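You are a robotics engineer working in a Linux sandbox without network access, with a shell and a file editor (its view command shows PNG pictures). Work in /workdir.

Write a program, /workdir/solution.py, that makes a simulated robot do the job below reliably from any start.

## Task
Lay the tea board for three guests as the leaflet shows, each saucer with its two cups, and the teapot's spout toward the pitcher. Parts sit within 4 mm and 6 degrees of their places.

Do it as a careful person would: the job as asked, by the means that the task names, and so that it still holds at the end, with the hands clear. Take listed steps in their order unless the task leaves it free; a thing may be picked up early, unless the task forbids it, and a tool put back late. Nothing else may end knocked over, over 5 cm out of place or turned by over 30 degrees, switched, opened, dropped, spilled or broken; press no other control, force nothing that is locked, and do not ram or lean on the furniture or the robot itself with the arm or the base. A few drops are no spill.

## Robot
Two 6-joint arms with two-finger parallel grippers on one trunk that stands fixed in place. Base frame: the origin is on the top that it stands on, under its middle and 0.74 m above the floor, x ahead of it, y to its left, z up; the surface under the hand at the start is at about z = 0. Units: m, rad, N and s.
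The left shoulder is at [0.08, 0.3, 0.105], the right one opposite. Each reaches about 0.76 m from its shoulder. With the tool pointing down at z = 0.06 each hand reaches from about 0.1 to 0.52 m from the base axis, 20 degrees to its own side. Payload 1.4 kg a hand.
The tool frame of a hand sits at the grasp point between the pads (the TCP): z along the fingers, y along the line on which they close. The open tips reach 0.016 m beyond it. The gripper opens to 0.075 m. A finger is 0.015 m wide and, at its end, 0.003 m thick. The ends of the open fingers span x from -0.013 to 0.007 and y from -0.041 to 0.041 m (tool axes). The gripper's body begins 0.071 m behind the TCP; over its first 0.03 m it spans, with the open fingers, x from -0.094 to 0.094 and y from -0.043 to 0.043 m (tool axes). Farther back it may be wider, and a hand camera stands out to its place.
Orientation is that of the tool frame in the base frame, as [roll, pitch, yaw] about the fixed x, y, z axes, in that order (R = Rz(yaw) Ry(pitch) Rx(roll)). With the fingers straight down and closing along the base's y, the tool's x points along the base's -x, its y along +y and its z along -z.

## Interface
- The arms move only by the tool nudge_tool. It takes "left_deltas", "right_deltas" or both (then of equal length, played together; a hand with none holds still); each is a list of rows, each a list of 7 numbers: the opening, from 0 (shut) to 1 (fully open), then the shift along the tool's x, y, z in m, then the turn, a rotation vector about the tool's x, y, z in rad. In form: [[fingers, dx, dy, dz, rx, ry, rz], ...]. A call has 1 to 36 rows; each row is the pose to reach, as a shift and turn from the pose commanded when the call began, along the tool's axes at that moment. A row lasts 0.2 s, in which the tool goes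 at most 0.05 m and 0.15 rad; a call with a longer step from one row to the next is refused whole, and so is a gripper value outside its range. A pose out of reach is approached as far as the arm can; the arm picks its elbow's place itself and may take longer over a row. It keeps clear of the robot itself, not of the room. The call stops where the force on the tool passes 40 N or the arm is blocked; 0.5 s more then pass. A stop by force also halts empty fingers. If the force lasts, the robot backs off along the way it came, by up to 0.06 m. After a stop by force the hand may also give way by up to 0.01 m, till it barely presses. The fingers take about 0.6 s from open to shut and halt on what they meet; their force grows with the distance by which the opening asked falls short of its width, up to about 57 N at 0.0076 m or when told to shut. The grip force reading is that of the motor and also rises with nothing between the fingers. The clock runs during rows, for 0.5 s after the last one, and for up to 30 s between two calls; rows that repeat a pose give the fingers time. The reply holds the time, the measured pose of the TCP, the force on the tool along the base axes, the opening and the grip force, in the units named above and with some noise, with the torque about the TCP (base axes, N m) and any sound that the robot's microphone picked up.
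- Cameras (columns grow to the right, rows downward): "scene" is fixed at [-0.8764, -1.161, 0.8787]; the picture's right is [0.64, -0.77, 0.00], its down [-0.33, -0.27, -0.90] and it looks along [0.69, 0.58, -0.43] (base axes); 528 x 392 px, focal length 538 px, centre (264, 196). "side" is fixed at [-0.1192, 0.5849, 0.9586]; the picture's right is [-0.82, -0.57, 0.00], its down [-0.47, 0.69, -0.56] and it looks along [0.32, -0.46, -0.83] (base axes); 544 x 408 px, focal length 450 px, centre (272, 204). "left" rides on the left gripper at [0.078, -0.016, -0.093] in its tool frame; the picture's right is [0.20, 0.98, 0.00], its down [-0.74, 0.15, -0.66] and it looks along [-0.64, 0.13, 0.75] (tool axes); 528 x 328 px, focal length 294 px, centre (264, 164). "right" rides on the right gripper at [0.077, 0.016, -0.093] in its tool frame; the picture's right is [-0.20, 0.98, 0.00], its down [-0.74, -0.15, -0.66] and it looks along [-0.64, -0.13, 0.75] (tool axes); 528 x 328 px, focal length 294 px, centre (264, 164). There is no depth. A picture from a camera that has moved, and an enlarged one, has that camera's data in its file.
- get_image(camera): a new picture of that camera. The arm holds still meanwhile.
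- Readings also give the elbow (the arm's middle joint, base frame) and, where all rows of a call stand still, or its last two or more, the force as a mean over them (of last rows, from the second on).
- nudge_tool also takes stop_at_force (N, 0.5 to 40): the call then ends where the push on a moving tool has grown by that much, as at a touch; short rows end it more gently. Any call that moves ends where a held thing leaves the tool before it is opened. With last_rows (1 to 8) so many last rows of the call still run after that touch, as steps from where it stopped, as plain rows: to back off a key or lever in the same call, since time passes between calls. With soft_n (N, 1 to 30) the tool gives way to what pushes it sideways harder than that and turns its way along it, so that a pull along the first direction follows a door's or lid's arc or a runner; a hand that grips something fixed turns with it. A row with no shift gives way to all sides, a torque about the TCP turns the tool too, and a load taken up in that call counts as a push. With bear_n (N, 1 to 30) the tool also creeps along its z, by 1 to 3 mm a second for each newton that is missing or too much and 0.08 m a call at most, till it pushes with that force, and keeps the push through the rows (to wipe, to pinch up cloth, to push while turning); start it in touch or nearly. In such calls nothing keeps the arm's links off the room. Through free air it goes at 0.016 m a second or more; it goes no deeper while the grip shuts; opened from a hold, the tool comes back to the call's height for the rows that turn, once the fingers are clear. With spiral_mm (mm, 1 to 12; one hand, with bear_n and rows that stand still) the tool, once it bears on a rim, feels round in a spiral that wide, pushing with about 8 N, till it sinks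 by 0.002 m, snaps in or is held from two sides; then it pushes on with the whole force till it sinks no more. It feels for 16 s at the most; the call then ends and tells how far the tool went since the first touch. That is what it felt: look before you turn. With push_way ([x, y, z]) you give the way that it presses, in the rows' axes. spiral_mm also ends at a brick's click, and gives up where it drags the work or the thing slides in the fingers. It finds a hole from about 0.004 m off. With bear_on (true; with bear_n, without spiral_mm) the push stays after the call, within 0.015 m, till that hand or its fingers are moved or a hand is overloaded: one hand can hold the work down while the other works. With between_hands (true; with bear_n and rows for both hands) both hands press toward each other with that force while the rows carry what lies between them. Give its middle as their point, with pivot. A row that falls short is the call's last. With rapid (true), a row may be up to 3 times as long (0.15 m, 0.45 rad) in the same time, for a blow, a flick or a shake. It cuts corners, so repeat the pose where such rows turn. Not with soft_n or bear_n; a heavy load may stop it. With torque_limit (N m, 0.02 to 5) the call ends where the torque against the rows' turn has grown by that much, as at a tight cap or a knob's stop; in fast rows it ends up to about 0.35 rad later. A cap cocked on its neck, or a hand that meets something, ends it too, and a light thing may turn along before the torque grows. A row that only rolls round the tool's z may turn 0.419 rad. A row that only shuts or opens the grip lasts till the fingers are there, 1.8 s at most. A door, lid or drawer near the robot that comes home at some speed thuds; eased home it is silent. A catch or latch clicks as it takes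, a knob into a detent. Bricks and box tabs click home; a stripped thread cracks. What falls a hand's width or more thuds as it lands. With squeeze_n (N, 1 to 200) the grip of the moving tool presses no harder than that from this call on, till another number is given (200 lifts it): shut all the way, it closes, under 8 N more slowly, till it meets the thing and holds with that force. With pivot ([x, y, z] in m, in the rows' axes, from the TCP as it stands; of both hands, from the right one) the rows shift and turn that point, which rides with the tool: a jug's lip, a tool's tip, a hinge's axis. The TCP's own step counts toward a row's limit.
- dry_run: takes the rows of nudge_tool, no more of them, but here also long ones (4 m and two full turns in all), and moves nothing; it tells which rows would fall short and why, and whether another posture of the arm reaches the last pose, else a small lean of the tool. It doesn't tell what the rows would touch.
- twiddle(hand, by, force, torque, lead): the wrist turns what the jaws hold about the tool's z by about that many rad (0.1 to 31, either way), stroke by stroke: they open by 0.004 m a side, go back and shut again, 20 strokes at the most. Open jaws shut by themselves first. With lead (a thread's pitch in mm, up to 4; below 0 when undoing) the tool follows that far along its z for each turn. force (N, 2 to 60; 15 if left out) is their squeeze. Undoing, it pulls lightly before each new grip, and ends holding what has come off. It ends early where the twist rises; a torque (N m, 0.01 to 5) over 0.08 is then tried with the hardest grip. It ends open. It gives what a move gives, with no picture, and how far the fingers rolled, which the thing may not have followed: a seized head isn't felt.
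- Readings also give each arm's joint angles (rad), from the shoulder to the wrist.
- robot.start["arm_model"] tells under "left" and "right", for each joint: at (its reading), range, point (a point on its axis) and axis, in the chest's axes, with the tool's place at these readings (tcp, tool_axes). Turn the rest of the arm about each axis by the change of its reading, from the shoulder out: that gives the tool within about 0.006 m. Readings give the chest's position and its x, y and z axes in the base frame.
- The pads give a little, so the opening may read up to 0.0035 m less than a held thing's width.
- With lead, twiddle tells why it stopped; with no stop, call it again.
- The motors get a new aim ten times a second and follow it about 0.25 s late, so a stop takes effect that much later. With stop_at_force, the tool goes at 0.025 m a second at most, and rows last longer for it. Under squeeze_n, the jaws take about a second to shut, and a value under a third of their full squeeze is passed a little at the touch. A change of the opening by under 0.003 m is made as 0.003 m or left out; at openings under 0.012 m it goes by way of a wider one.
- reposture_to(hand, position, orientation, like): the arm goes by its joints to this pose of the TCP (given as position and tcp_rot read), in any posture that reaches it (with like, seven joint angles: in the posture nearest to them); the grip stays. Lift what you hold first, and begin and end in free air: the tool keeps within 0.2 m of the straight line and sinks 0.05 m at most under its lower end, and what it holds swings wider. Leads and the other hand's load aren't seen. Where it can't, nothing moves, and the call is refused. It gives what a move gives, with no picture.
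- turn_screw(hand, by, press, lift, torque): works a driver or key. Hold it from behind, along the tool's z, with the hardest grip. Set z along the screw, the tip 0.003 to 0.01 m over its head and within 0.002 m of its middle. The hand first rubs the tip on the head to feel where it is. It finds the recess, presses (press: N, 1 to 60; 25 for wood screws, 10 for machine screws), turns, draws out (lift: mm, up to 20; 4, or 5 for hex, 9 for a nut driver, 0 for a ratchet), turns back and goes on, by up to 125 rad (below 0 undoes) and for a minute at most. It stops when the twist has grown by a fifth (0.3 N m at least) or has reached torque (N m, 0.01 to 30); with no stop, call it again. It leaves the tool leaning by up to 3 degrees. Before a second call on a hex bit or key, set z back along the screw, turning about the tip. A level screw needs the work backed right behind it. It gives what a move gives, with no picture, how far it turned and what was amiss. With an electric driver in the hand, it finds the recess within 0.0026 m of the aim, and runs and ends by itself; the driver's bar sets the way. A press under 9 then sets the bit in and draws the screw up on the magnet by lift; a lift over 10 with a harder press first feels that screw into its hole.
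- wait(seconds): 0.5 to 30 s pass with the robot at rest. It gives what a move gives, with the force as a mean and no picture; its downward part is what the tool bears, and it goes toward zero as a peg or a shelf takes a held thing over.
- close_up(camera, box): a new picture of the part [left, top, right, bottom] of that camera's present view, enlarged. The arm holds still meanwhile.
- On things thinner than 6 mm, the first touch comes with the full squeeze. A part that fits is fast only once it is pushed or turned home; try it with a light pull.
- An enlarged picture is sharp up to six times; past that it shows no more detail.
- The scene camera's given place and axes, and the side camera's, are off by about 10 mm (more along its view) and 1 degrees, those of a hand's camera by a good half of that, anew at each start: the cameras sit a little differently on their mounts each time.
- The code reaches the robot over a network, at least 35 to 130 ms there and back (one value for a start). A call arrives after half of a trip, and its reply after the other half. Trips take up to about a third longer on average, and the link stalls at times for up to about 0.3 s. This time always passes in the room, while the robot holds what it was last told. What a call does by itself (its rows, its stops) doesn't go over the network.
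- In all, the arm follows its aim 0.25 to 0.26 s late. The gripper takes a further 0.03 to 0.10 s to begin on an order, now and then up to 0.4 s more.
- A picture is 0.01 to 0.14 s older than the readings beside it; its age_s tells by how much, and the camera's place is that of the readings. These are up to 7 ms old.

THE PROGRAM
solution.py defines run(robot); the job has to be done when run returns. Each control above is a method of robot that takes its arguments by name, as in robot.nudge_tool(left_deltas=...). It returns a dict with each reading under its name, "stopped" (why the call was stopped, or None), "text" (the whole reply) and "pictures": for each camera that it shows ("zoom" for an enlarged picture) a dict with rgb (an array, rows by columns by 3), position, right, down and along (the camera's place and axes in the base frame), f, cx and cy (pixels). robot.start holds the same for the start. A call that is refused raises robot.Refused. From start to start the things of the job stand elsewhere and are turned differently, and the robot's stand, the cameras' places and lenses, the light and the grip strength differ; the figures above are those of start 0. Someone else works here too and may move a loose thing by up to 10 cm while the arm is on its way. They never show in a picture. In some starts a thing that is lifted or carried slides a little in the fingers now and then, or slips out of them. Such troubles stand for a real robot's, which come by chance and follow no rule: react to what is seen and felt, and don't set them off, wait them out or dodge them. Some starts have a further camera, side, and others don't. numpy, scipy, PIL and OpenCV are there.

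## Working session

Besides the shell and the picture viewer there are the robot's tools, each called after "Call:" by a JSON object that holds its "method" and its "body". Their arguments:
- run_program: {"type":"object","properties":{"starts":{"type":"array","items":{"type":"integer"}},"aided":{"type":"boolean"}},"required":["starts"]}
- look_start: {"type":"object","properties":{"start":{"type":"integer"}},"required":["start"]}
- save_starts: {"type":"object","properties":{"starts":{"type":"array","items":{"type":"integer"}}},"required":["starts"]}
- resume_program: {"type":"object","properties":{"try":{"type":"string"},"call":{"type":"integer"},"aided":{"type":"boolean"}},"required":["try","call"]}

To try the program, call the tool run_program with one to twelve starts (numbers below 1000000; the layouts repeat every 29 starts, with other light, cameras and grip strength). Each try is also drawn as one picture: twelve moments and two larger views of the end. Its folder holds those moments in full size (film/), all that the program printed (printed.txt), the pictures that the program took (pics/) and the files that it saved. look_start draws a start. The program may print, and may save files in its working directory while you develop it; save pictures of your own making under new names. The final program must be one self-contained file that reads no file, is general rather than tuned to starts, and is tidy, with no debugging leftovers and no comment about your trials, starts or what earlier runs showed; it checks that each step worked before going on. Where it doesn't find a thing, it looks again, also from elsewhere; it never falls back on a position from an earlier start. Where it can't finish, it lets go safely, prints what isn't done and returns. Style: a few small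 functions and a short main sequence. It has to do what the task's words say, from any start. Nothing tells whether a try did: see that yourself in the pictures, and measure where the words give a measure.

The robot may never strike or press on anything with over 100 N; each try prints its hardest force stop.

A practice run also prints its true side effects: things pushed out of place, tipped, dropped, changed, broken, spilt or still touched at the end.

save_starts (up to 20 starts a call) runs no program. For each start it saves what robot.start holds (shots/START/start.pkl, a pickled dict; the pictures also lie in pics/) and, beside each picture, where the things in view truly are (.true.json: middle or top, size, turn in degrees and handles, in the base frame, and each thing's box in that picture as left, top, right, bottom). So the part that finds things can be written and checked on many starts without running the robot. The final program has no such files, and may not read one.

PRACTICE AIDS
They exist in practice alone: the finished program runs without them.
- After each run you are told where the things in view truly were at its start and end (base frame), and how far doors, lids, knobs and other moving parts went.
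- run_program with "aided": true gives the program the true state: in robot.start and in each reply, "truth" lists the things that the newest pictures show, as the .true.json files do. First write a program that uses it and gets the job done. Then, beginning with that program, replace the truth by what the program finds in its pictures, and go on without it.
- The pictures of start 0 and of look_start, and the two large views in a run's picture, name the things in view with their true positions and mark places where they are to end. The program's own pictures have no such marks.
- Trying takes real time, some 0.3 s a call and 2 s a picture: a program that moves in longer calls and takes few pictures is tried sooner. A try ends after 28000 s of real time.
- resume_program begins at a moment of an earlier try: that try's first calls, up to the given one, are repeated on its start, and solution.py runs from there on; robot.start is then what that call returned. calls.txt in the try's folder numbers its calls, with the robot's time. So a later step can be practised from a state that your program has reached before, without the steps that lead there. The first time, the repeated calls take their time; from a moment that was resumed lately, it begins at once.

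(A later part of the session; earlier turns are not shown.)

```bash
cd /workdir/dev; cat src/p9_job.py
```

```text
# ---------------------------------------------------------------- the job

AIM_TO_TAKE = np.array([2 * MM, 2 * MM, 2 * MM, 2 * DEG, 2 * DEG, 2 * DEG])
AIM_TO_PUT = np.array([0.9 * MM, 0.9 * MM, 2.5 * MM, 1 * DEG, 1 * DEG, 0.8 * DEG])
PATIENCE = 32
TRIES_TO_ENTER = np.array([(0, 0), (0, 0), (1, 1), (-1, -1), (1, -1), (-1, 1)]) * 1.5 * MM


def mirrored(arm, posture):
    return np.array(posture) * [arm.sign, 1, 1, 1, arm.sign, arm.sign]


class Job:
    """The steps of the job. One arm works at a time, while the other is parked."""

    def __init__(self, robot):
        self.robot, self.world = robot, World()
        self.arms = [Arm(robot, self.world.filter, side) for side in ("left", "right")]
        self.board, *self.parts = self.world.things.values()
        self.busy, self.cameras = None, []

    def travel(self, arm, posture):
        """Takes an arm to a posture, with the other one out of its way."""
        if self.busy not in (None, arm):
            self.park()
        self.busy = arm
        arm.follow(*plan_route(self.world, arm, posture))

    def park(self):
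        if self.busy:
            self.travel(self.busy, mirrored(self.busy, PARK))
        self.busy = None

    def look(self, arm, *watched, anew=False, closely=False):
        """Refines what is near by new pictures. Fails if a watched thing, or one on the table, is not there."""
        views = [arm.look()]
        if closely:
            views += [camera.close_up(watched[0].middle, 0.1, self.arms) for camera in self.cameras]
        seen = {thing: self.world.track(views, thing, anew and thing in watched)
                for thing in self.world.near(arm.pose[:3, 3], watched)}
        for thing in seen:
            missed = seen[thing] is False and not any(seen[other] for other in seen if other.parent is thing)
            if missed and thing.held:
                raise Failed(f"the {thing.name} has shifted in the fingers")
            if missed and (thing in watched or thing.parent is None):
                thing.lose()
                self.world.find([thing], views[:1], 0.45)
                if not arm.load or thing in watched:
                    raise Failed(f"the {thing.name} is not where it was")

    def survey(self):
        """Sweeps both cameras over the table and finds the board, the leaflet and the parts."""
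        world, views = self.world, []
        for arm in self.arms:
            world.check_fingers(arm)
            for posture in SCAN:
                arm.follow(mirrored(arm, posture))
                views.append(arm.look())
            arm.opening, arm.camera.table_hue = 1.0, table_hue(views[-len(SCAN):])
        world.find([self.board], views)
        if not self.board.known:
            self.search(self.board)
        world.find_leaflet(views)
        for least in (0.55, 0.25):
            world.find([part for part in self.parts if not part.known], views, least)

    def enlist_cameras(self):
        """Locates the room's cameras by the board. Those that show it well give a second sight of each seat."""
        for name in sorted(self.robot.start["pictures"].keys() & {"scene", "side"}):
            camera = Camera(self.world.filter, self.robot, name, np.r_[0.008, 0.008, 0.02, [0.8 * DEG] * 3])
            views = (camera.close_up(self.board.middle, reach, self.arms) for reach in (0.5, 0.2))
            if all(self.world.refine([view], self.board)[view][1] > 0.55 for view in views):
                self.cameras.append(camera)
        note("cameras", self.cameras)

    def views_of(self, point, sides):
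        """Pictures of a point from several sides, taken as they are asked for."""
        for arm, posture in lookouts(self.world, self.arms, point)[:sides]:
            self.travel(arm, posture)
            yield arm.look()

    def search(self, thing):
        """Looks for a thing from where it last was outward, and from three sides wherever there is a clue to it."""
        world, middle = self.world, self.board.pose[:3, 3]
        last = middle if thing.seen_at is None else thing.seen_at[:3, 3]
        sweep = [np.array([x, middle[1] + y, 0]) for y in np.arange(-0.6, 0.7, 0.2) for x in (0.15, 0.37, 0.6)]
        sweep.sort(key=lambda point: np.linalg.norm(point - last))
        aims = [(last, 3, 0.08)] + [(point, 1, 0) for point in sweep] + [(point, 2, np.inf) for point in sweep]
        followed = []
        while aims and not thing.known:
            (point, sides, reach), views = aims.pop(0), []
            for view in self.views_of(point * [1, 1, 0], sides):
                views.append(view)
                if world.find_seated(thing, view):
                    return
            clues = world.clues(thing, views) if views else []
            if near := [clue for clue in clues if not is_apart(clue, [point], reach)]:
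                world.identify(thing, views, near)
            aims[:0] = [(clue, 3, 0.08) for clue in clues if is_apart(clue, followed + near, 0.05)]
            followed += clues
        if not thing.known:
            raise Missing(f"the {thing.name} is not to be seen")

    def approach(self, arm, thing, pose, gap):
        """Brings the hand to a pose on a thing, and looks at the thing twice on the way."""
        arm.opening = gap / FULL_GAP
        arm.tried.append(thing.pose @ pose)
        self.travel(arm, arm.joints(standoff(thing.pose @ pose)))
        self.look(arm, thing, anew=True)
        relief = surroundings(self.world, thing) if gap else Relief(self.world.solids(but=thing))
        off = length(step_of(inv(arm.pose) @ standoff(thing.pose @ pose)))
        if off > 0.7 or effort(arm, thing.pose @ pose, gap, thing.way_up, relief) == np.inf:
            raise Failed(f"the {thing.name} has to be taken in another way")
        if off > 0.15:
            arm.glide(standoff(thing.pose @ pose))
        try:
            arm.glide(standoff(thing.pose @ pose, 0.4))
            self.look(arm, thing)
            arm.glide(thing.pose @ pose, 0.3)
            arm.creep(thing.pose @ pose, PINCH, AIM_TO_TAKE, 3)
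            note("grasp", arm, thing, pose)
            if np.linalg.norm(arm.miss(thing.pose @ pose, PINCH)[:3]) > 4 * MM:
                raise Failed(f"the fingers can't get at the {thing.name}")
        except Failed:
            arm.withdraw()
            raise

    def take(self, thing, move):
        """Picks a thing up."""
        arm, kind, lift = move.arm, move.kind or thing.kind, thing.way_up
        self.approach(arm, thing, move.pick, kind.open_gap)
        arm.grip(0, kind.squeeze)
        if abs(arm.gap - (kind.width - 1) * MM) > 5 * MM:
            arm.grip(kind.open_gap)
            arm.withdraw()
            thing.lose()
            raise Failed(f"the fingers missed the {thing.name}")
        arm.load, arm.held_gap = thing, arm.gap
        thing.hold(arm.hand, move.level, move.grip)
        arm.glide(shift(z=lift) @ arm.pose)

    def drag(self, thing, arm, press, way):
        """Drags a thing over the table to where it can be taken."""
        self.approach(arm, thing, inv(thing.pose) @ shift(z=6 * MM) @ thing.pose @ press, 0)
        hand = shift(z=-3.5 * MM) @ thing.pose @ press
        arm.glide(hand, 0.2)
        arm.glide(way @ hand, 0.25)
        arm.glide(shift(z=0.02) @ arm.pose)
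        thing.local = way @ thing.local
        thing.lose()

    def put(self, arm):
        """Sets the held thing into its seat."""
        thing = arm.load
        rim, drop = thing.kind.depth * MM, thing.kind.drop * MM

        def hand(height, aside=(0, 0)):
            return shift(*aside, height) @ thing.target @ inv(thing.local)

        arm.tried.append(hand(drop))
        self.travel(arm, arm.joints(hand(rim + 0.015)))
        self.look(arm, thing, thing.support, anew=True, closely=True)
        if effort(arm, hand(drop), thing.kind.free_gap, 0, Relief(self.world.solids(but=thing)), below=-MM) == np.inf:
            raise Failed(f"the {thing.name} has slid too far in the fingers")
        if length(step_of(inv(arm.pose) @ hand(rim + 0.015))) > 1.5:
            self.travel(arm, arm.joints(hand(rim + 0.015)))
        for aside in TRIES_TO_ENTER:
            arm.glide(hand(rim + 0.004, aside))
            self.look(arm, thing, thing.support, closely=True)
            arm.creep(hand(rim + 0.003, aside), thing.local, AIM_TO_PUT, 5)
            note("lower", arm, thing, hand(0))
            if arm.lower(hand(rim - 4.5 * MM, aside), thing.local, wriggle=True):
                for height in (*np.arange(rim - 0.01, drop + 0.003, -0.014), drop - 1 * MM):
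                    if not arm.lower(shift(z=-arm.miss(hand(height), thing.local)[2]) @ arm.pose, thing.local):
                        break
            self.look(arm, thing, thing.support, closely=True)
            note("down", arm, thing, hand(drop))
            if thing.fits(1.2, drop):
                return self.let_go(arm, thing.support)
            arm.glide(shift(z=0.004 - arm.miss(hand(rim), thing.local)[2]) @ arm.pose)
        raise Failed(f"the {thing.name} does not go into its seat")

    def put_aside(self, arm, spot):
        """Sets the held thing down on the table."""
        thing = arm.load
        self.travel(arm, arm.joints(shift(z=0.02) @ spot @ inv(thing.local)))
        with suppress(Failed):
            self.look(arm, thing)
        arm.glide(shift(z=0.005) @ spot @ inv(thing.local))
        arm.glide(shift(z=-1 * MM) @ spot @ inv(thing.local), 0.2)
        self.let_go(arm, None)

    def let_go(self, arm, support):
        """Opens the fingers, draws the hand back and looks at what it has set down."""
        thing, arm.load = arm.load, None
        arm.assume(arm.q)
        thing.release(support)
        arm.grip(max(thing.kind.free_gap, arm.held_gap + 12 * MM))
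        arm.withdraw()
        self.look(arm, thing, anew=True, closely=bool(support))
        note("placed", arm, thing)

    def free_hand(self):
        """Sets down what a failed step has left in the hand, or takes a shut hand up."""
        arm = self.busy
        if arm and arm.load:
            self.put_aside(arm, nearest_spot(self.world, arm))
        elif arm and arm.opening == 0:
            arm.withdraw()
            arm.grip(FULL_GAP)

    def carry(self, thing, move):
        """Makes a move. What had toppled is then looked at afresh."""
        toppled = thing.toppled
        self.take(thing, move)
        if move.spot is None:
            return self.put(move.arm)
        self.put_aside(move.arm, move.spot)
        if toppled:
            thing.lose()

    def advance(self, part, in_turn):
        """Does the next thing that brings a part nearer to its seat, where it goes only in its turn."""
        world, arms = self.world, self.arms
        thing = world.top_of(part)
        move = plan_move(world, arms, thing, aside=thing is not part or not in_turn)
        if move.cost == np.inf and (drag := plan_drag(world, arms, thing)):
            return self.drag(thing, *drag)
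        if move.cost == np.inf:
            thing = world.neighbour(thing)
            move = plan_move(world, arms, thing, aside=True)
        if move.cost == np.inf:
            thing.lose()
            raise Failed(f"no hand can take the {thing.name}")
        self.carry(thing, move)

    def step(self):
        """Works on the first part that is not in place, or on one that has fallen."""
        self.free_hand()
        for thing in self.world.things.values():
            if not thing.known:
                self.search(thing)
        waiting = [part for part in self.parts if not part.placed]
        part = next((part for part in waiting if part.fallen), waiting[0])
        if not part.is_seated():
            self.advance(part, in_turn=part is waiting[0])
        part.placed = part.is_seated()

    def lay(self):
        """Brings the parts to their seats in order, and tries again where a step fails."""
        best, setbacks, trouble = 0, 0, "a part does not sit right"
        while (done := sum(part.placed for part in self.parts)) < len(self.parts):
            if done > best:
                best, setbacks = done, 0
                for arm in self.arms:
                    arm.tried.clear()
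            if (setbacks := setbacks + 1) > PATIENCE:
                raise Failed(f"gave up: {trouble}")
            try:
                self.step()
            except Missing:
                raise
            except Failed as failure:
                trouble = failure
                note("trouble", trouble)

    def overviews(self):
        """Pictures of both halves of the board, by the hands' cameras and by the room's."""
        halves = moved(self.board.pose, np.array([[0, 0.09, 0.04], [0, -0.09, 0.04]]))
        for half in halves:
            yield from self.views_of(half, 3)
        self.park()
        for camera, half in product(self.cameras, halves):
            yield camera.close_up(half, 0.13, self.arms)

    def inspect(self):
        """Looks over the laid board. A part is lost if most views show it out of its place."""
        votes = dict.fromkeys(self.parts, 0)
        for view in self.overviews():
            self.world.track([view], self.board)
            for part in self.parts:
                part.placed = False
                seen = self.world.track([view], part)
                good = seen and part.is_seated(allowance=1.3)
                note("vote", part, seen, good)
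                votes[part] += 0 if seen is None else 1 if good else -1
                if not part.is_seated():
                    part.bed()
                part.placed = True
        for part in self.parts:
            if votes[part] < 0:
                part.lose()
        note("inspected", self, votes)

    def finish(self):
        """Lets go of anything that is still held, takes the hands clear and tells what is left."""
        with suppress(Failed):
            self.free_hand()
        with suppress(Failed):
            if self.busy and self.busy.load:
                self.busy.glide(shift(z=-0.3) @ self.busy.pose, stop_at_force=12)
                self.let_go(self.busy, None)
        with suppress(Failed):
            self.park()
        left = [part.name for part in self.parts if not part.placed]
        print("Not in place: " + ", ".join(left) if left else "The tea board is laid.")


def run(robot):
    job = Job(robot)
    try:
        job.survey()
        job.enlist_cameras()
        for _ in range(3):
            job.lay()
            job.inspect()
            if all(part.placed for part in job.parts):
                break
    except Failed as trouble:
        print("Stopped:", trouble)
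    job.finish()
```

```bash
cd /workdir/dev; cat src/p6_world.py
```

```text
# ---------------------------------------------------------------- the things

@dataclass
class Kind:
    """How a part is held and seated (mm), and what looks alike in it."""
    width: float = 0      # between the fingers
    depth: float = 0      # how far it sinks into its seat
    holds: tuple = ()     # where the fingertips take it as it rests, best first: (along its length, height)
    lean: float = 0       # by how many degrees the fingers may be out of level as they take it
    sides: int = 24       # from how many sides it can be taken
    ways: int = 1         # in how many turns it looks and fits alike; 0 for any
    faces: int = 1        # how many turns can be mistaken for one another
    drop: float = 0       # how far above its seat it is let go
    stick: float = 0      # for what rests lying: how far its middle is from its foot
    hollows: tuple = ()   # where fingertips can drag it: (along its length, height)
    squeeze: float = 20   # how hard it is held (N)

    @cached_property
    def rest(self):
        """Its pose when it rests on the table at the origin."""
        return shift(z=6 * MM) @ spin(Y_AXIS, -np.pi / 2) @ shift(z=-self.stick * MM) if self.stick else np.eye(4)

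    @cached_property
    def turns(self):
        """The turns that can be mistaken for one another, along its own axes."""
        return inv(self.rest) @ spin(Z_AXIS, np.linspace(0, 2 * np.pi, self.faces, endpoint=False)) @ self.rest

    @cached_property
    def alike(self):
        """The turns that make no difference."""
        return spin(Z_AXIS, np.linspace(0, 2 * np.pi, self.ways or 1, endpoint=False))

    @property
    def open_gap(self):
        return min((self.width + (11 if self.stick else 16)) * MM, FULL_GAP)

    @property
    def free_gap(self):
        return min((self.width + (24 if self.stick else 14)) * MM, FULL_GAP)

    def grips(self, leans=(0,)):
        """The hand's poses on it and their drawbacks. Those in one column hold it alike."""
        tilt, turn = np.arange(-45, 71, 5) * DEG, np.linspace(0, 2 * np.pi, self.sides, endpoint=False)[:, None]
        slide, tips = np.transpose(self.holds)[..., None, None] * MM
        lean = np.reshape(leans, (-1, 1, 1, 1, 1)) * self.lean * DEG
        height = np.maximum(tips, 1.2 * MM + (self.open_gap / 2 + 3 * MM) * np.abs(np.sin(lean)))
        height = height + 6.7 * MM * np.cos(tilt) + 6 * MM * np.abs(np.sin(tilt))
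        grips = flat(slide, 0, height, turn) @ spin(X_AXIS, lean) @ spin(Y_AXIS, np.pi - tilt) @ inv(PINCH)
        grips = self.alike[:, None, None, None] @ inv(self.rest) @ grips
        drawback = 10 * np.abs(slide - slide[0]) + 0.6 * (tips > tips[0]) + 4 * np.abs(lean)
        rows = len(leans) * (self.ways or self.sides)
        return grips.reshape(rows, -1, 4, 4), np.broadcast_to(drawback, grips.shape[:-2]).reshape(rows, -1)

    def clasps(self, shape):
        """The ways to take it along each of its axes when it has toppled: (its kind as taken that way, grips)."""
        around = spin(X_AXIS, [[0], [np.pi]]) @ spin(Y_AXIS, np.arange(0, 360, 10) * DEG) @ inv(PINCH)
        slide, tips = np.array(self.holds[0]) * MM
        turns = np.linspace(0, np.pi, self.sides // 2, endpoint=False)[:, None, None]
        usual = inv(self.rest) @ flat(slide, 0, tips + 5 * MM, turns) @ around
        crosswise, endwise = spin(Z_AXIS, np.pi / 2) @ usual, shift(*shape.middle) @ spin(X_AXIS, np.pi / 2) @ around
        length, _, height = (shape.high - shape.low) / MM
        ways = [(self.width, usual), (height, endwise)] + [(length, crosswise)] * (self.sides == 2)
        return [(replace(self, width=width), grips.reshape(-1, 4, 4)) for width, grips in ways if width < 68]

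    def presses(self):
        """The poses of a shut hand whose tips are just over the floor of a hollow."""
        turn, lean, tilt = np.mgrid[0:360:15, -30:31:15, -30:61:10].reshape(3, -1, 1) * DEG
        x, floor = np.reshape(self.hollows, (-1, 2)).T * MM
        height = floor + 1 * MM + 5.5 * MM * np.abs(np.sin(tilt)) + 2.6 * MM * np.abs(np.sin(lean))
        presses = flat(x, 0, height, turn) @ spin(X_AXIS, lean) @ spin(Y_AXIS, np.pi - tilt) @ inv(TIP)
        return (inv(self.rest) @ presses).reshape(-1, 4, 4)


FULL_GAP = 0.075
PINCH, TIP = shift(z=9 * MM), shift(0.6 * MM, 0, 15.7 * MM)
KINDS = {
    "board": Kind(faces=2),
    "pan": Kind(58, 17, ((0, 21), (25, 21)), lean=6, sides=2, ways=2, hollows=((0, 3.4),), squeeze=40),
    "grate": Kind(58, 6, ((0, 7.5), (25, 7.5)), lean=5, sides=2, ways=2, hollows=((0, 13),), squeeze=40),
    "teapot": Kind(52, 4.5, ((0, 51), (0, 54)), faces=6),
    "infuser": Kind(52, 38, ((0, 39), (0, 41)), ways=0),
    "lid": Kind(14, 7, ((0, 20), (0, 24)), ways=0),
    "pitcher": Kind(57, 5, ((0, 52), (0, 59)), faces=10),
    "strainer": Kind(58, 7, ((0, 9), (0, 13)), ways=0, hollows=((0, 3.3),)),
    "block": Kind(30, 11, ((0, 35), (16, 35), (0, 43)), lean=14, sides=2, ways=2, squeeze=45),
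    "scoop": Kind(12, 40, ((24, 2.5), (7, 2.5), (33, 2.5), (-5, 2.5)), lean=16, sides=2, faces=2, drop=22, stick=69, hollows=((0, 12),)),
    "brush": Kind(12, 40, ((3, 2.5), (-14, 2.5)), lean=16, sides=2, ways=4, faces=2, drop=22, stick=48, hollows=((0, 12),)),
    "saucer": Kind(50, 4.5, ((0, 6.5), (-22, 6.5), (22, 6.5)), lean=5, sides=2, faces=2,
                   hollows=((22, 9.2), (-27, 9.2)), squeeze=40),
    "aroma cup": Kind(31, 5, ((0, 37), (0, 44)), lean=10, ways=0),
    "tasting cup": Kind(46, 5, ((0, 20), (0, 24)), ways=0, hollows=((0, 7),)),
}
IN_FINGERS = np.array([1.2 * MM, 0.5 * MM, 1.2 * MM, 1.2 * DEG, 2.5 * DEG, 1.2 * DEG])
ON_TABLE = np.array([1.2 * MM, 1.2 * MM, 0, 0, 0, 2.5 * DEG])
ON_SEAT, FALLEN = spread(1 * MM, 1.2 * DEG), spread(1.2 * MM, 2.5 * DEG)
IN_SEAT = np.array([0.4 * MM, 0.4 * MM, 0.2 * MM, 0.2 * DEG, 0.2 * DEG, 1 * DEG])


class Thing(Frame):
    """A part with its pose, and the seat on another part where it belongs."""

    def __init__(self, filter, name, colour, support=None, seat=None):
        super().__init__(filter, np.eye(4), np.zeros(6))
        self.name, self.colour, self.support, self.seat = name, colour, support, seat
        model = next(key for key in SHAPES if name.endswith(key))
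        self.shape, self.tinted, self.kind = SHAPES[model], TINTED.get(model, SHAPES[model]), KINDS[model]
        self.known = self.placed = self.held = self.fallen = False
        self.seen_at = None

    @property
    def target(self):
        return self.support.pose @ self.seat

    @property
    def middle(self):
        return moved(self.pose, self.shape.middle[None])[0]

    @property
    def up(self):
        """Where the side points that is on top when it rests."""
        ups = (self.pose @ self.kind.alike @ inv(self.kind.rest))[:, :3, 2]
        return ups[ups[:, 2].argmax()]

    @property
    def toppled(self):
        return self.parent is None and self.up[2] < np.cos(25 * DEG)

    @property
    def way_up(self):
        """How far it has to rise to be clear of what it stands on or in."""
        return 0.015 + (self.kind.depth * MM if self.parent else 0.02 * self.fallen)

    def fits(self, allowance=1.0, height=0.0):
        """Whether it is in its seat, or that high over it."""
        miss = np.abs(step_of(inv(self.target @ shift(z=height)) @ self.pose))
        lifted = miss[2] + miss[3:5] @ self.shape.foot[::-1]
        errors = np.hypot(*miss[:2]), lifted, np.hypot(*miss[3:5]), miss[5] * (self.kind.ways > 0)
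        return (errors < allowance * spread(2.8 * MM, 3.5 * DEG)[1:5]).all()

    def is_seated(self, allowance=1.0):
        return self.known and self.parent is self.support and self.fits(allowance)

    def play(self):
        """The covariance of a small chance shift, as far as what bears it lets it go."""
        if self.held:
            return about(inv(self.local) @ PINCH, IN_FINGERS)
        if self.parent:
            return about(np.eye(4), IN_SEAT if self.placed else ON_SEAT)
        if self.fallen:
            return about(shift(*self.shape.middle), FALLEN * np.r_[[1] * 5, self.kind.ways > 0])
        return about(inv(self.kind.rest), ON_TABLE * np.r_[[1] * 5, self.kind.ways > 0])

    def turn(self, turn):
        """Takes it to be turned another way."""
        self.local = self.local @ turn
        self.filter.replace(self.span, adjoint(inv(turn)) @ np.eye(len(self.filter.cov))[self.span])

    def hold(self, hand, level, grip):
        """Fixes it to a hand that has taken it near the grip `level`, which is like `grip`, and has squared it."""
        miss = step_of(inv(self.pose @ level @ PINCH) @ hand.pose @ PINCH) * [1, 0, 1, 0, 1, 0]
        self.parent, self.local = hand, PINCH @ inv(grip @ PINCH @ pose_of(miss))
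        self.held, self.placed, self.fallen = True, False, False
        self.filter.reset(self.span, self.play())

    def release(self, support):
        """Leaves it on its support, or else on the table."""
        pose, self.held = self.pose, False
        if support:
            self.bed()
        elif self.lie_at(pose, FALLEN).up[2] > np.cos(10 * DEG):
            self.rest_at(pose, ON_TABLE)

    def rest_at(self, pose, sigma):
        """Takes it to rest on the table, near a pose."""
        spot = max(pose @ self.kind.alike @ inv(self.kind.rest), key=lambda spot: spot[2, 2].round(3))
        self.parent, self.local, self.fallen = None, flat(*spot[:2, 3], 0, heading(spot)) @ self.kind.rest, False
        sigma = sigma * np.r_[[1] * 5, self.kind.ways > 0] + spread(0.2 * MM, 0.002)
        self.filter.reset(self.span, about(inv(self.kind.rest), sigma))
        return self

    def lie_at(self, pose, sigma):
        """Takes it to have fallen, and to lie on anything, near a pose."""
        self.parent, self.local, self.fallen = None, pose, True
        self.filter.reset(self.span, about(inv(pose) @ shift(*self.middle), sigma))
        return self

    def bed(self):
        """Takes it to lie in its seat; a round seat leaves it its turn."""
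        turn = heading(inv(self.target) @ self.pose) * (self.kind.sides > 2)
        self.parent, self.local = self.support, self.seat @ spin(Z_AXIS, turn)
        self.filter.reset(self.span, about(np.eye(4), 1.6 * IN_SEAT))

    def lose(self):
        self.seen_at = self.local = self.pose
        self.parent, self.known, self.placed, self.held = None, False, False, False


def table_setting(filter):
    """The board and its parts, in the leaflet's order."""
    things = {"board": Thing(filter, "board", RED)}

    def add(name, colour, support, x=0.0, y=0.0, z=0.0, yaw=0.0):
        things[name] = Thing(filter, name, colour, things[support], flat(x * MM, y * MM, z * MM, yaw * DEG))

    add("pan", GREY, "board", 42, 25, 8, -90)
    add("grate", YELLOW, "pan", z=23.7)
    add("teapot", RED, "grate", z=13)
    add("infuser", GREY, "teapot", z=22.8)
    add("lid", RED, "infuser", z=41)
    add("pitcher", YELLOW, "board", 42, -118, 20, 90)
    add("strainer", RED, "pitcher", z=58.8)
    add("block", RED, "board", 42, 140, 14)
    add("scoop", YELLOW, "block", 18, z=10, yaw=180)
    add("brush", YELLOW, "block", -18, z=10)
    guests = (("green", GREEN, 113), ("white", GREY, 0), ("blue", BLUE, -113))
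    for guest, colour, y in guests:
        add(f"{guest} saucer", colour, "board", -60, y, 20.5, -90)
    for cup, x in (("aroma cup", -27), ("tasting cup", 22)):
        for guest, colour, _ in guests:
            add(f"{guest} {cup}", colour, f"{guest} saucer", x, z=9.2)
    return things


# ---------------------------------------------------------------- seeing

CELL = 5 * MM
GROUND = np.mgrid[-0.2:0.9:CELL, -1:1:CELL, 0:1].T[0]
ANYWHERE = np.array([0.1, 0.1, 0, 0, 0, 1.0])
GUESSED = np.array([7 * MM, 7 * MM, 0, 0, 0, 0.2])
TUMBLED = np.array([6 * MM, 6 * MM, 10 * MM, 0.25, 0.25, 0.25])
TUMBLES = np.array([[spin(Z_AXIS, yaw * DEG) @ spin(Y_AXIS, tilt * DEG) @ spin(Z_AXIS, roll * DEG) for roll in (0, 90, 180, 270)]
                    for tilt in (0, 55, 90, 125, 180) for yaw in range(0, 360 if tilt % 180 else 90, 30)])
ASTRAY = np.diag(spread(2.5 * MM, 0.5 * DEG) ** 2)


def footprint(shape, pose, cell, size):
    """The shape from above, in a square picture centred on the origin."""
    mask = np.zeros((size, size), np.uint8)
    for lump in shape.lumps:
        corners = np.round((moved(pose, lump)[:, :2] / cell + size // 2) * 16).astype(np.int32)
        cv2.fillConvexPoly(mask, cv2.convexHull(corners), 1, shift=4)
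    return mask


def is_apart(point, others, distance):
    return all(np.linalg.norm((point - other)[:2]) > distance for other in others)


def from_above(view, image, level, beyond):
    """A picture of the view's size, laid onto the ground's grid at a height."""
    points = moved(view.room, GROUND + [0, 0, level])
    at = np.where(view.contains(points)[..., None], view.pixels(points), -9).astype(np.float32)
    return cv2.remap(image.astype(np.float32), at, None, cv2.INTER_LINEAR, borderValue=beyond)


class World:
    """What is known of the things, and how pictures add to it."""

    def __init__(self):
        self.filter = Filter()
        self.things = table_setting(self.filter)
        self.fixtures = [(FOOT, shift(0.06, y)) for y in (-0.3, 0.3)] + [(POLE, np.eye(4))]

    def known(self, but=None):
        return [thing for thing in self.things.values() if thing.known and thing is not but]

    def solids(self, but=None):
        return self.fixtures + [(thing.shape, thing.pose) for thing in self.known(but)]

    def near(self, point, also):
        """The things worth a look from a point, the largest first."""
        ranges = {thing: np.linalg.norm(thing.middle - point) - thing.shape.radius for thing in self.known()}
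        near = [thing for thing in sorted(ranges, key=ranges.get)[:7] if ranges[thing] < 0.2]
        return sorted((thing for thing in ranges if thing in near or thing in also), key=lambda t: -t.shape.radius)

    def top_of(self, thing):
        """The thing itself if nothing stands on it, else what has to come off first."""
        return next((self.top_of(other) for other in self.known() if other.parent is thing), thing)

    def neighbour(self, thing):
        """What has to go first to make room round a thing; parts in their seats go only for one that has fallen."""
        points = moved(thing.pose, thing.shape.skin)
        gaps = {other: other.shape.distance(moved(inv(other.pose), points)).min() for other in self.known(but=thing)
                if other.support and (thing.fallen or not other.placed)}
        return next((self.top_of(other) for other in sorted(gaps, key=gaps.get) if gaps[other] < 0.05), thing)

    def screens(self, view, thing):
        """Whatever else may hide the thing, in the camera's frame."""
        room = view.room
        others = self.solids(but=thing) + [screen for arm, _, gap in view.stances for screen in arm.screens(gap)]
        return [(shape, room @ pose) for shape, pose in others]

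    def expected(self, view, frame, shape):
        """A shape's pose in the camera's frame, and that pose's covariance."""
< truncated lines 295-304 >
...'s fitted outline has its colour, and how much of that patch spills over."""
        pose, screens = view.room @ thing.pose @ pose_of(fit.step), self.screens(view, thing)
        depth = np.linalg.norm(moved(pose, thing.shape.middle[None]))
        nearer = [(s, T) for s, T in screens if np.linalg.norm(moved(T, s.middle[None])) + s.radius / 2 < depth
                  or s is PALM or s in FINGER_SCREENS.values()]
        outline, own = view.silhouette([(thing.tinted, pose)]), view.colours == thing.colour
        inside = outline & ~view.silhouette(nearer)
        blobs = cv2.connectedComponents((own & (inside | ~view.silhouette(screens))).astype(np.uint8))[1]
        spill = np.sum(np.isin(blobs, blobs[inside & own]) & ~outline)
        return np.sum(inside & own) / (inside.sum() + 1), spill / (inside.sum() + spill + 1)

    def measure(self, view, thing):
        """Fits the thing's edges near where it is expected; None if the view shows too little of it."""
        pose, prior = self.expected(view, thing, thing.shape)
        if not view.contains(moved(pose, thing.shape.skin)).any():
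            return None
        fit = fit_edges(view, thing.shape, pose, 2 * prior, self.screens(view, thing))
        if fit:
            fit.surprise = fit.step @ np.linalg.solve(prior, fit.step)
        return fit

    def refine(self, views, thing):
        """Corrects the estimates by each view that bears them out: the count of edges and the merit in each."""
        outcome = {}
        for view in views:
            fit = self.measure(view, thing)
            telling = fit and fit.count > 16 * np.log(fit.doubt)
            outcome[view] = (fit.count, fit.hits - max(fit.surprise - 12, 0) / 150) if telling else (0, 0)
            if outcome[view][1] > 0.5:
                self.accept(view, thing, thing.shape, fit)
        return outcome

    def track(self, views, thing, anew=False):
        """Refines the thing's pose; anew, also which way it faces. True if it is seen, False if it is missed."""
        start, (same, *others) = self.filter.save(), thing.kind.turns
        counts, merits = np.transpose(list(self.refine(views, thing).values()))
        if not counts.any():
            return None
        weights, options = np.minimum(counts, 150), [(merits, same, 0, self.filter.save())]
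        doubtful = bool(counts.sum() > 60 and (anew or merits[counts > 0].min() < 0.78))
        telling = np.flatnonzero(counts > 0.4 * weights.max())
        leaders = {telling[0], telling[merits[telling].argmin()]}
        trials = [*product([same], (2.5, 6), leaders)] * doubtful + [(turn, 5, telling[0]) for turn in others] * anew
        for turn, shifts, first in trials:
            self.filter.load(start)
            thing.turn(turn)
            thing.loosen(thing.play() * shifts ** 2)
            for arm, *_ in views[0].stances:
                arm.hand.loosen(ASTRAY * (not thing.held and not views[0].anchored))
            outcome = self.refine(views[first:] + views[:first], thing)
            shown, merits = np.transpose([outcome[view] for view in views])
            options.append((merits * np.minimum(1.3 * shown / (counts + 1), 1), turn, shifts, self.filter.save()))
        scores, turned, shifts = np.transpose([(np.average(np.maximum(merits, 0.5), weights=weights), turn is not same, shifts)
                                               for merits, turn, shifts, _ in options])
        scores[1:] *= scores[1:] > (0.7 if scores[0] > 0.55 else 0.6)
        if scores.max() < scores[turned == 0].max() + 0.03:
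            scores -= turned + 0.032 * np.sqrt(shifts)
        merits, *_, state = options[scores.argmax()]
        seen = np.average(merits, weights=weights) > 0.5
        self.filter.load(state if seen else start)
        note("track", thing, seen, counts, options, scores.argmax(), start)
        views[0].anchored |= seen and not thing.held
        return bool(seen) if seen or counts.sum() > 60 else None

    def guesses(self, view, thing):
        """Spots where a patch of the thing's colour and outline lies on bare table: (score, pose in the room)."""
        own, bare = view.colours == thing.colour, view.colours == TABLE
        evidence = np.dstack([1.0 * own - bare, 2.0 * bare - 1])
        evidence[view.silhouette(self.screens(view, thing))] = 0, 0.6
        level = moved(thing.kind.rest, thing.shape.skin)[:, 2].max() * 0.6
        ground = from_above(view, evidence, level, (0, 0.3))
        _, blobs, sizes, _ = cv2.connectedComponentsWithStats((ground[..., 0] > 0).astype(np.uint8))
        too_long = np.hypot(*sizes.T[2:4]) * CELL > 2.6 * thing.shape.radius + 0.06
        ground[too_long[blobs] & (blobs > 0), 0] = 0
        left, top, width, height = cv2.boundingRect((ground[..., 0] > 0.9).astype(np.uint8))
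        if not width:
            return []
        size = int(thing.shape.radius / CELL) + 5
        box = np.s_[max(top - size, 0):top + height + size, max(left - size, 0):left + width + size]
        yaws, scores = np.arange(0, np.pi, np.pi / 16) if thing.kind.ways else [0.0], []
        for yaw in yaws:
            inside = footprint(thing.tinted, spin(Z_AXIS, yaw) @ thing.kind.rest, CELL, 2 * size + 1)
            ring = cv2.dilate(inside, np.ones((7, 7))) - cv2.dilate(inside, np.ones((3, 3)))
            fill, clear = (cv2.filter2D(ground[box][..., k], -1, mask / mask.sum(), borderType=cv2.BORDER_CONSTANT)
                           for k, mask in enumerate((inside, ring)))
            scores.append((fill > 0.1) * (fill + clear))
        best, turn = np.max(scores, 0), np.argmax(scores, 0)
        peaks = (best > 0.7) & (best == cv2.dilate(best, np.ones((size, size))))
        return [(best[i, j], flat(*GROUND[box][i, j], yaws[turn[i, j]]) @ thing.kind.rest) for i, j in np.argwhere(peaks)]

    def patches(self, thing, views):
        """Points where the views agree on a patch of the thing's colour that nothing known explains."""
        levels, votes = np.arange(0.005, 0.14, 0.01), 0
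        other_colours = [other.shape for other in self.known() if other.colour != thing.colour]
        for view in views:
            screens = [screen for screen in self.screens(view, thing) if screen[0] is not SHAPES["board"]]
            own = (view.colours == thing.colour) & ((thing.colour != RED) | (view.hues[0] > 0.3))
            evidence = 1.0 * (own & ~view.silhouette(screen for screen in screens if screen[0] not in other_colours))
            evidence -= ~own & ~view.silhouette(screens)
            votes += np.dstack([from_above(view, evidence, level, 0) for level in levels])
        blobs = ndimage.value_indices(ndimage.label(votes > 0.55 * len(views))[0], ignore_value=0).values()
        blobs = [np.c_[GROUND[i, j, :2], levels[k]][k < k.min() + 7] for i, j, k in blobs]
        blobs = [blob for blob in blobs if len(blob) > 20 and np.ptp(blob, axis=0).max() < 2.6 * thing.shape.radius + 0.09]
        return [blob.mean(0) for blob in sorted(blobs, key=len, reverse=True)[:3]]

    def clues(self, thing, views):
        """Points at which the thing seems to stand, or where its colour shows."""
        standing = sorted(self.candidates(thing, views), key=lambda candidate: -candidate[0])
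        points = [moved(inv(view.room) @ seen, thing.shape.middle[None])[0] for merit, _, view, seen in standing if merit > 0.3]
        points = (self.patches(thing, views) if thing.support else []) + points
        return [point for k, point in enumerate(points) if is_apart(point, points[:k], 0.03)]

    def try_pose(self, view, thing):
        """Fits the thing near a guessed pose: (merit, pose in the room)."""
        seen, prior = self.expected(view, thing, thing.shape)
        fit = fit_edges(view, thing.shape, seen, prior, self.screens(view, thing))
        if not fit:
            return 0.0, thing.local
        seen = seen @ pose_of(fit.step)
        shown = fit.count / (len(view.edges(thing.shape, seen, [])[0]) + 1)
        shown *= view.contains(moved(seen, thing.shape.skin)).mean()
        return fit.hits * min(1, 0.6 + 0.5 * shown), thing.local @ pose_of(fit.step)

    def verify(self, views, thing):
        """How well the views bear out the thing's pose, by its edges and its colour."""
        counts, merits = [10], [0]
        for view in views:
            if fit := self.measure(view, thing):
                fill, spill = self.colour_match(view, thing, fit)
                counts.append(fit.count)
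                merits.append(fit.hits - 0.5 * (1 - fill) - 1.3 * spill)
        return np.average(merits, weights=counts), sum(counts)

    def candidates(self, thing, views):
        """The likeliest places of the thing on the table: (merit, thing, view, pose in that camera's frame)."""
        guesses = []
        for _, pose, view in sorted(((*g, v) for v in views for g in self.guesses(v, thing)), key=lambda g: -g[0]):
            if len(guesses) < 6 and sum(np.linalg.norm((pose - other)[:3, 3]) < 0.04 for other, _ in guesses) < 2:
                guesses.append((pose, view))
        for guess, view in guesses:
            merit, pose = best_of(self.try_pose(view, thing.rest_at(guess @ turn, GUESSED)) for turn in thing.kind.turns)
            if merit > 0.45:
                yield self.verify(views, thing.rest_at(pose, GUESSED / 3))[0], thing, view, view.room @ pose

    def find(self, things, views, least=0.25):
        """Looks for the things anywhere on the table; a spot goes to the one that fits it best."""
        found = [candidate for thing in things for candidate in self.candidates(thing, views)]
        for merit, thing, view, seen in sorted(found, key=lambda candidate: -candidate[0]):
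            pose = inv(view.room) @ seen
            middle = moved(pose, thing.shape.middle[None])
            taken = any(np.linalg.norm(middle - other.middle) < 0.03 for other in self.known())
            taken |= any(shape.distance(moved(inv(place), middle)) < 3 * MM for shape, place in self.solids())
            note("find", view, thing, merit, thing.known, taken, pose)
            if merit > least and not thing.known and not taken:
                self.settle(view, thing, pose)
                shown = {other: other.contains(moved(other.room @ pose, thing.shape.skin)).sum() for other in views}
                self.refine(sorted((other for other in views if other is not view), key=shown.get, reverse=True), thing)

    def identify(self, thing, views, points):
        """Looks whether the thing stands, or lies any way at one of the points; the pose that explains most edges counts."""
        start = self.filter.save()
        self.find([thing], views, 0.35)
        merit, count = self.verify(views, thing) if thing.known else (0, 0)
        note("fallen", thing, merit, count)
        if merit > 0.8 or not thing.support:
            return
        options = [(max(1.25 * (merit - 0.4) * count, 25), self.filter.save())]
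        turns = TUMBLES[:, :4 if thing.kind.ways else 1].reshape(-1, 4, 4) @ shift(*-thing.shape.middle)
        for point, k in product(points, range(len(views))):
            self.filter.load(start)
            fits = [self.try_pose(views[k], thing.lie_at(pose, TUMBLED)) for pose in shift(*point) @ turns]
            for _ in range(4):
                pose = best_of(fits)[1]
                fits = [(merit * (other[:3, 2] @ pose[:3, 2] < 0.95), other) for merit, other in fits]
                self.filter.load(start)
                self.refine(views[k:] + views[:k], thing.lie_at(pose, TUMBLED / 2))
                thing.known, (merit, count) = True, self.verify(views, thing)
                note("fallen", thing, merit, count)
                options.append(((merit - 0.4) * count, self.filter.save()))
        self.filter.load(best_of(options)[1])

    def find_seated(self, thing, view):
        """Looks whether the view clearly shows a lost thing on its seat."""
        if thing.support and thing.support.known:
            self.track([view], self.things["board"])
            thing.parent, thing.local = thing.support, thing.seat
            self.filter.reset(thing.span, thing.play() * 9)
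            fit = self.measure(view, thing)
            if fit and fit.hits > 0.7 and self.colour_match(view, thing, fit)[0] > 0.3:
                thing.known = bool(self.track([view], thing, anew=True))
        return thing.known

    def settle(self, view, thing, pose):
        """Takes a pose that was fitted in the view as that of a thing at rest on the table."""
        thing.rest_at(pose, ANYWHERE)
        thing.known = True
        seen = view.room @ pose
        fit = fit_edges(view, thing.shape, seen, np.diag(spread(0.3 * MM, 0.005) ** 2), self.screens(view, thing))
        if fit:
            fit.pull += fit.info @ step_of(inv(thing.local) @ pose)
            self.accept(view, thing, thing.shape, fit)

    def find_leaflet(self, views):
        """Adds the leaflet as an obstacle, by the line behind the board where its white foot meets the table."""
        white = 0
        for view in views:
            paper = 1.0 * np.isin(view.colours, (GREY, BLUE)) - (view.colours == TABLE)
            white += from_above(view, paper * ~view.silhouette(self.screens(view, None)), 0, 0)
        board = self.things["board"].pose
        x, y, _ = np.moveaxis(moved(inv(board), GROUND), -1, 0)
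        behind = (np.abs(x - 0.25) < 0.15) & (np.abs(y) < 0.2)
        yaws, scores = heading(board) + np.arange(-12, 13) * DEG, []
        for yaw in yaws:
            x, y, _ = np.moveaxis(moved(spin(Z_AXIS, -yaw), np.mgrid[-50:51, -50:51, 0:1].T[0] * CELL), -1, 0)
            line = (np.abs(x) < 0.012) * (np.abs(y) < 0.24) * np.where((x > 0) & (np.abs(y) < 0.21), 1.0, -1.0)
            scores.append(cv2.filter2D(np.clip(white, -1, 1), -1, line) * behind)
        turn, i, j = np.unravel_index(np.argmax(scores), np.shape(scores))
        note("leaflet", np.max(scores))
        self.fixtures.append((LEAFLET, flat(*GROUND[i, j], yaws[turn])))

    def check_fingers(self, arm):
        """Locates the camera on its hand by the fingers that its first picture shows."""
        view = View(arm.camera, arm.camera.first, [arm])
        for side, finger in arm.fingers.items():
            pose, prior = self.expected(view, finger, FINGERS[side])
            fit = fit_edges(view, FINGERS[side], pose, prior, [(PALM, inv(arm.camera.local))])
            if fit and fit.hits > 0.5:
                self.accept(view, finger, FINGERS[side], fit)


def fit_doubt(view, shape, pose):
    """The covariance that is left in a perfect fit, by flaws of the model and of the picture."""
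    sight = shape.middle - inv(pose)[:3, 3]
    distance = np.linalg.norm(sight)
    blur = 0.15 * MM + 0.25 * distance / view.focal
    cov = np.diag(spread(blur, 1.5 * blur / shape.radius) ** 2)
    cov[:3, :3] += np.outer(sight, sight) * (blur / shape.radius) ** 2
    centre = adjoint(shift(*shape.middle))
    return centre @ cov @ centre.T
```

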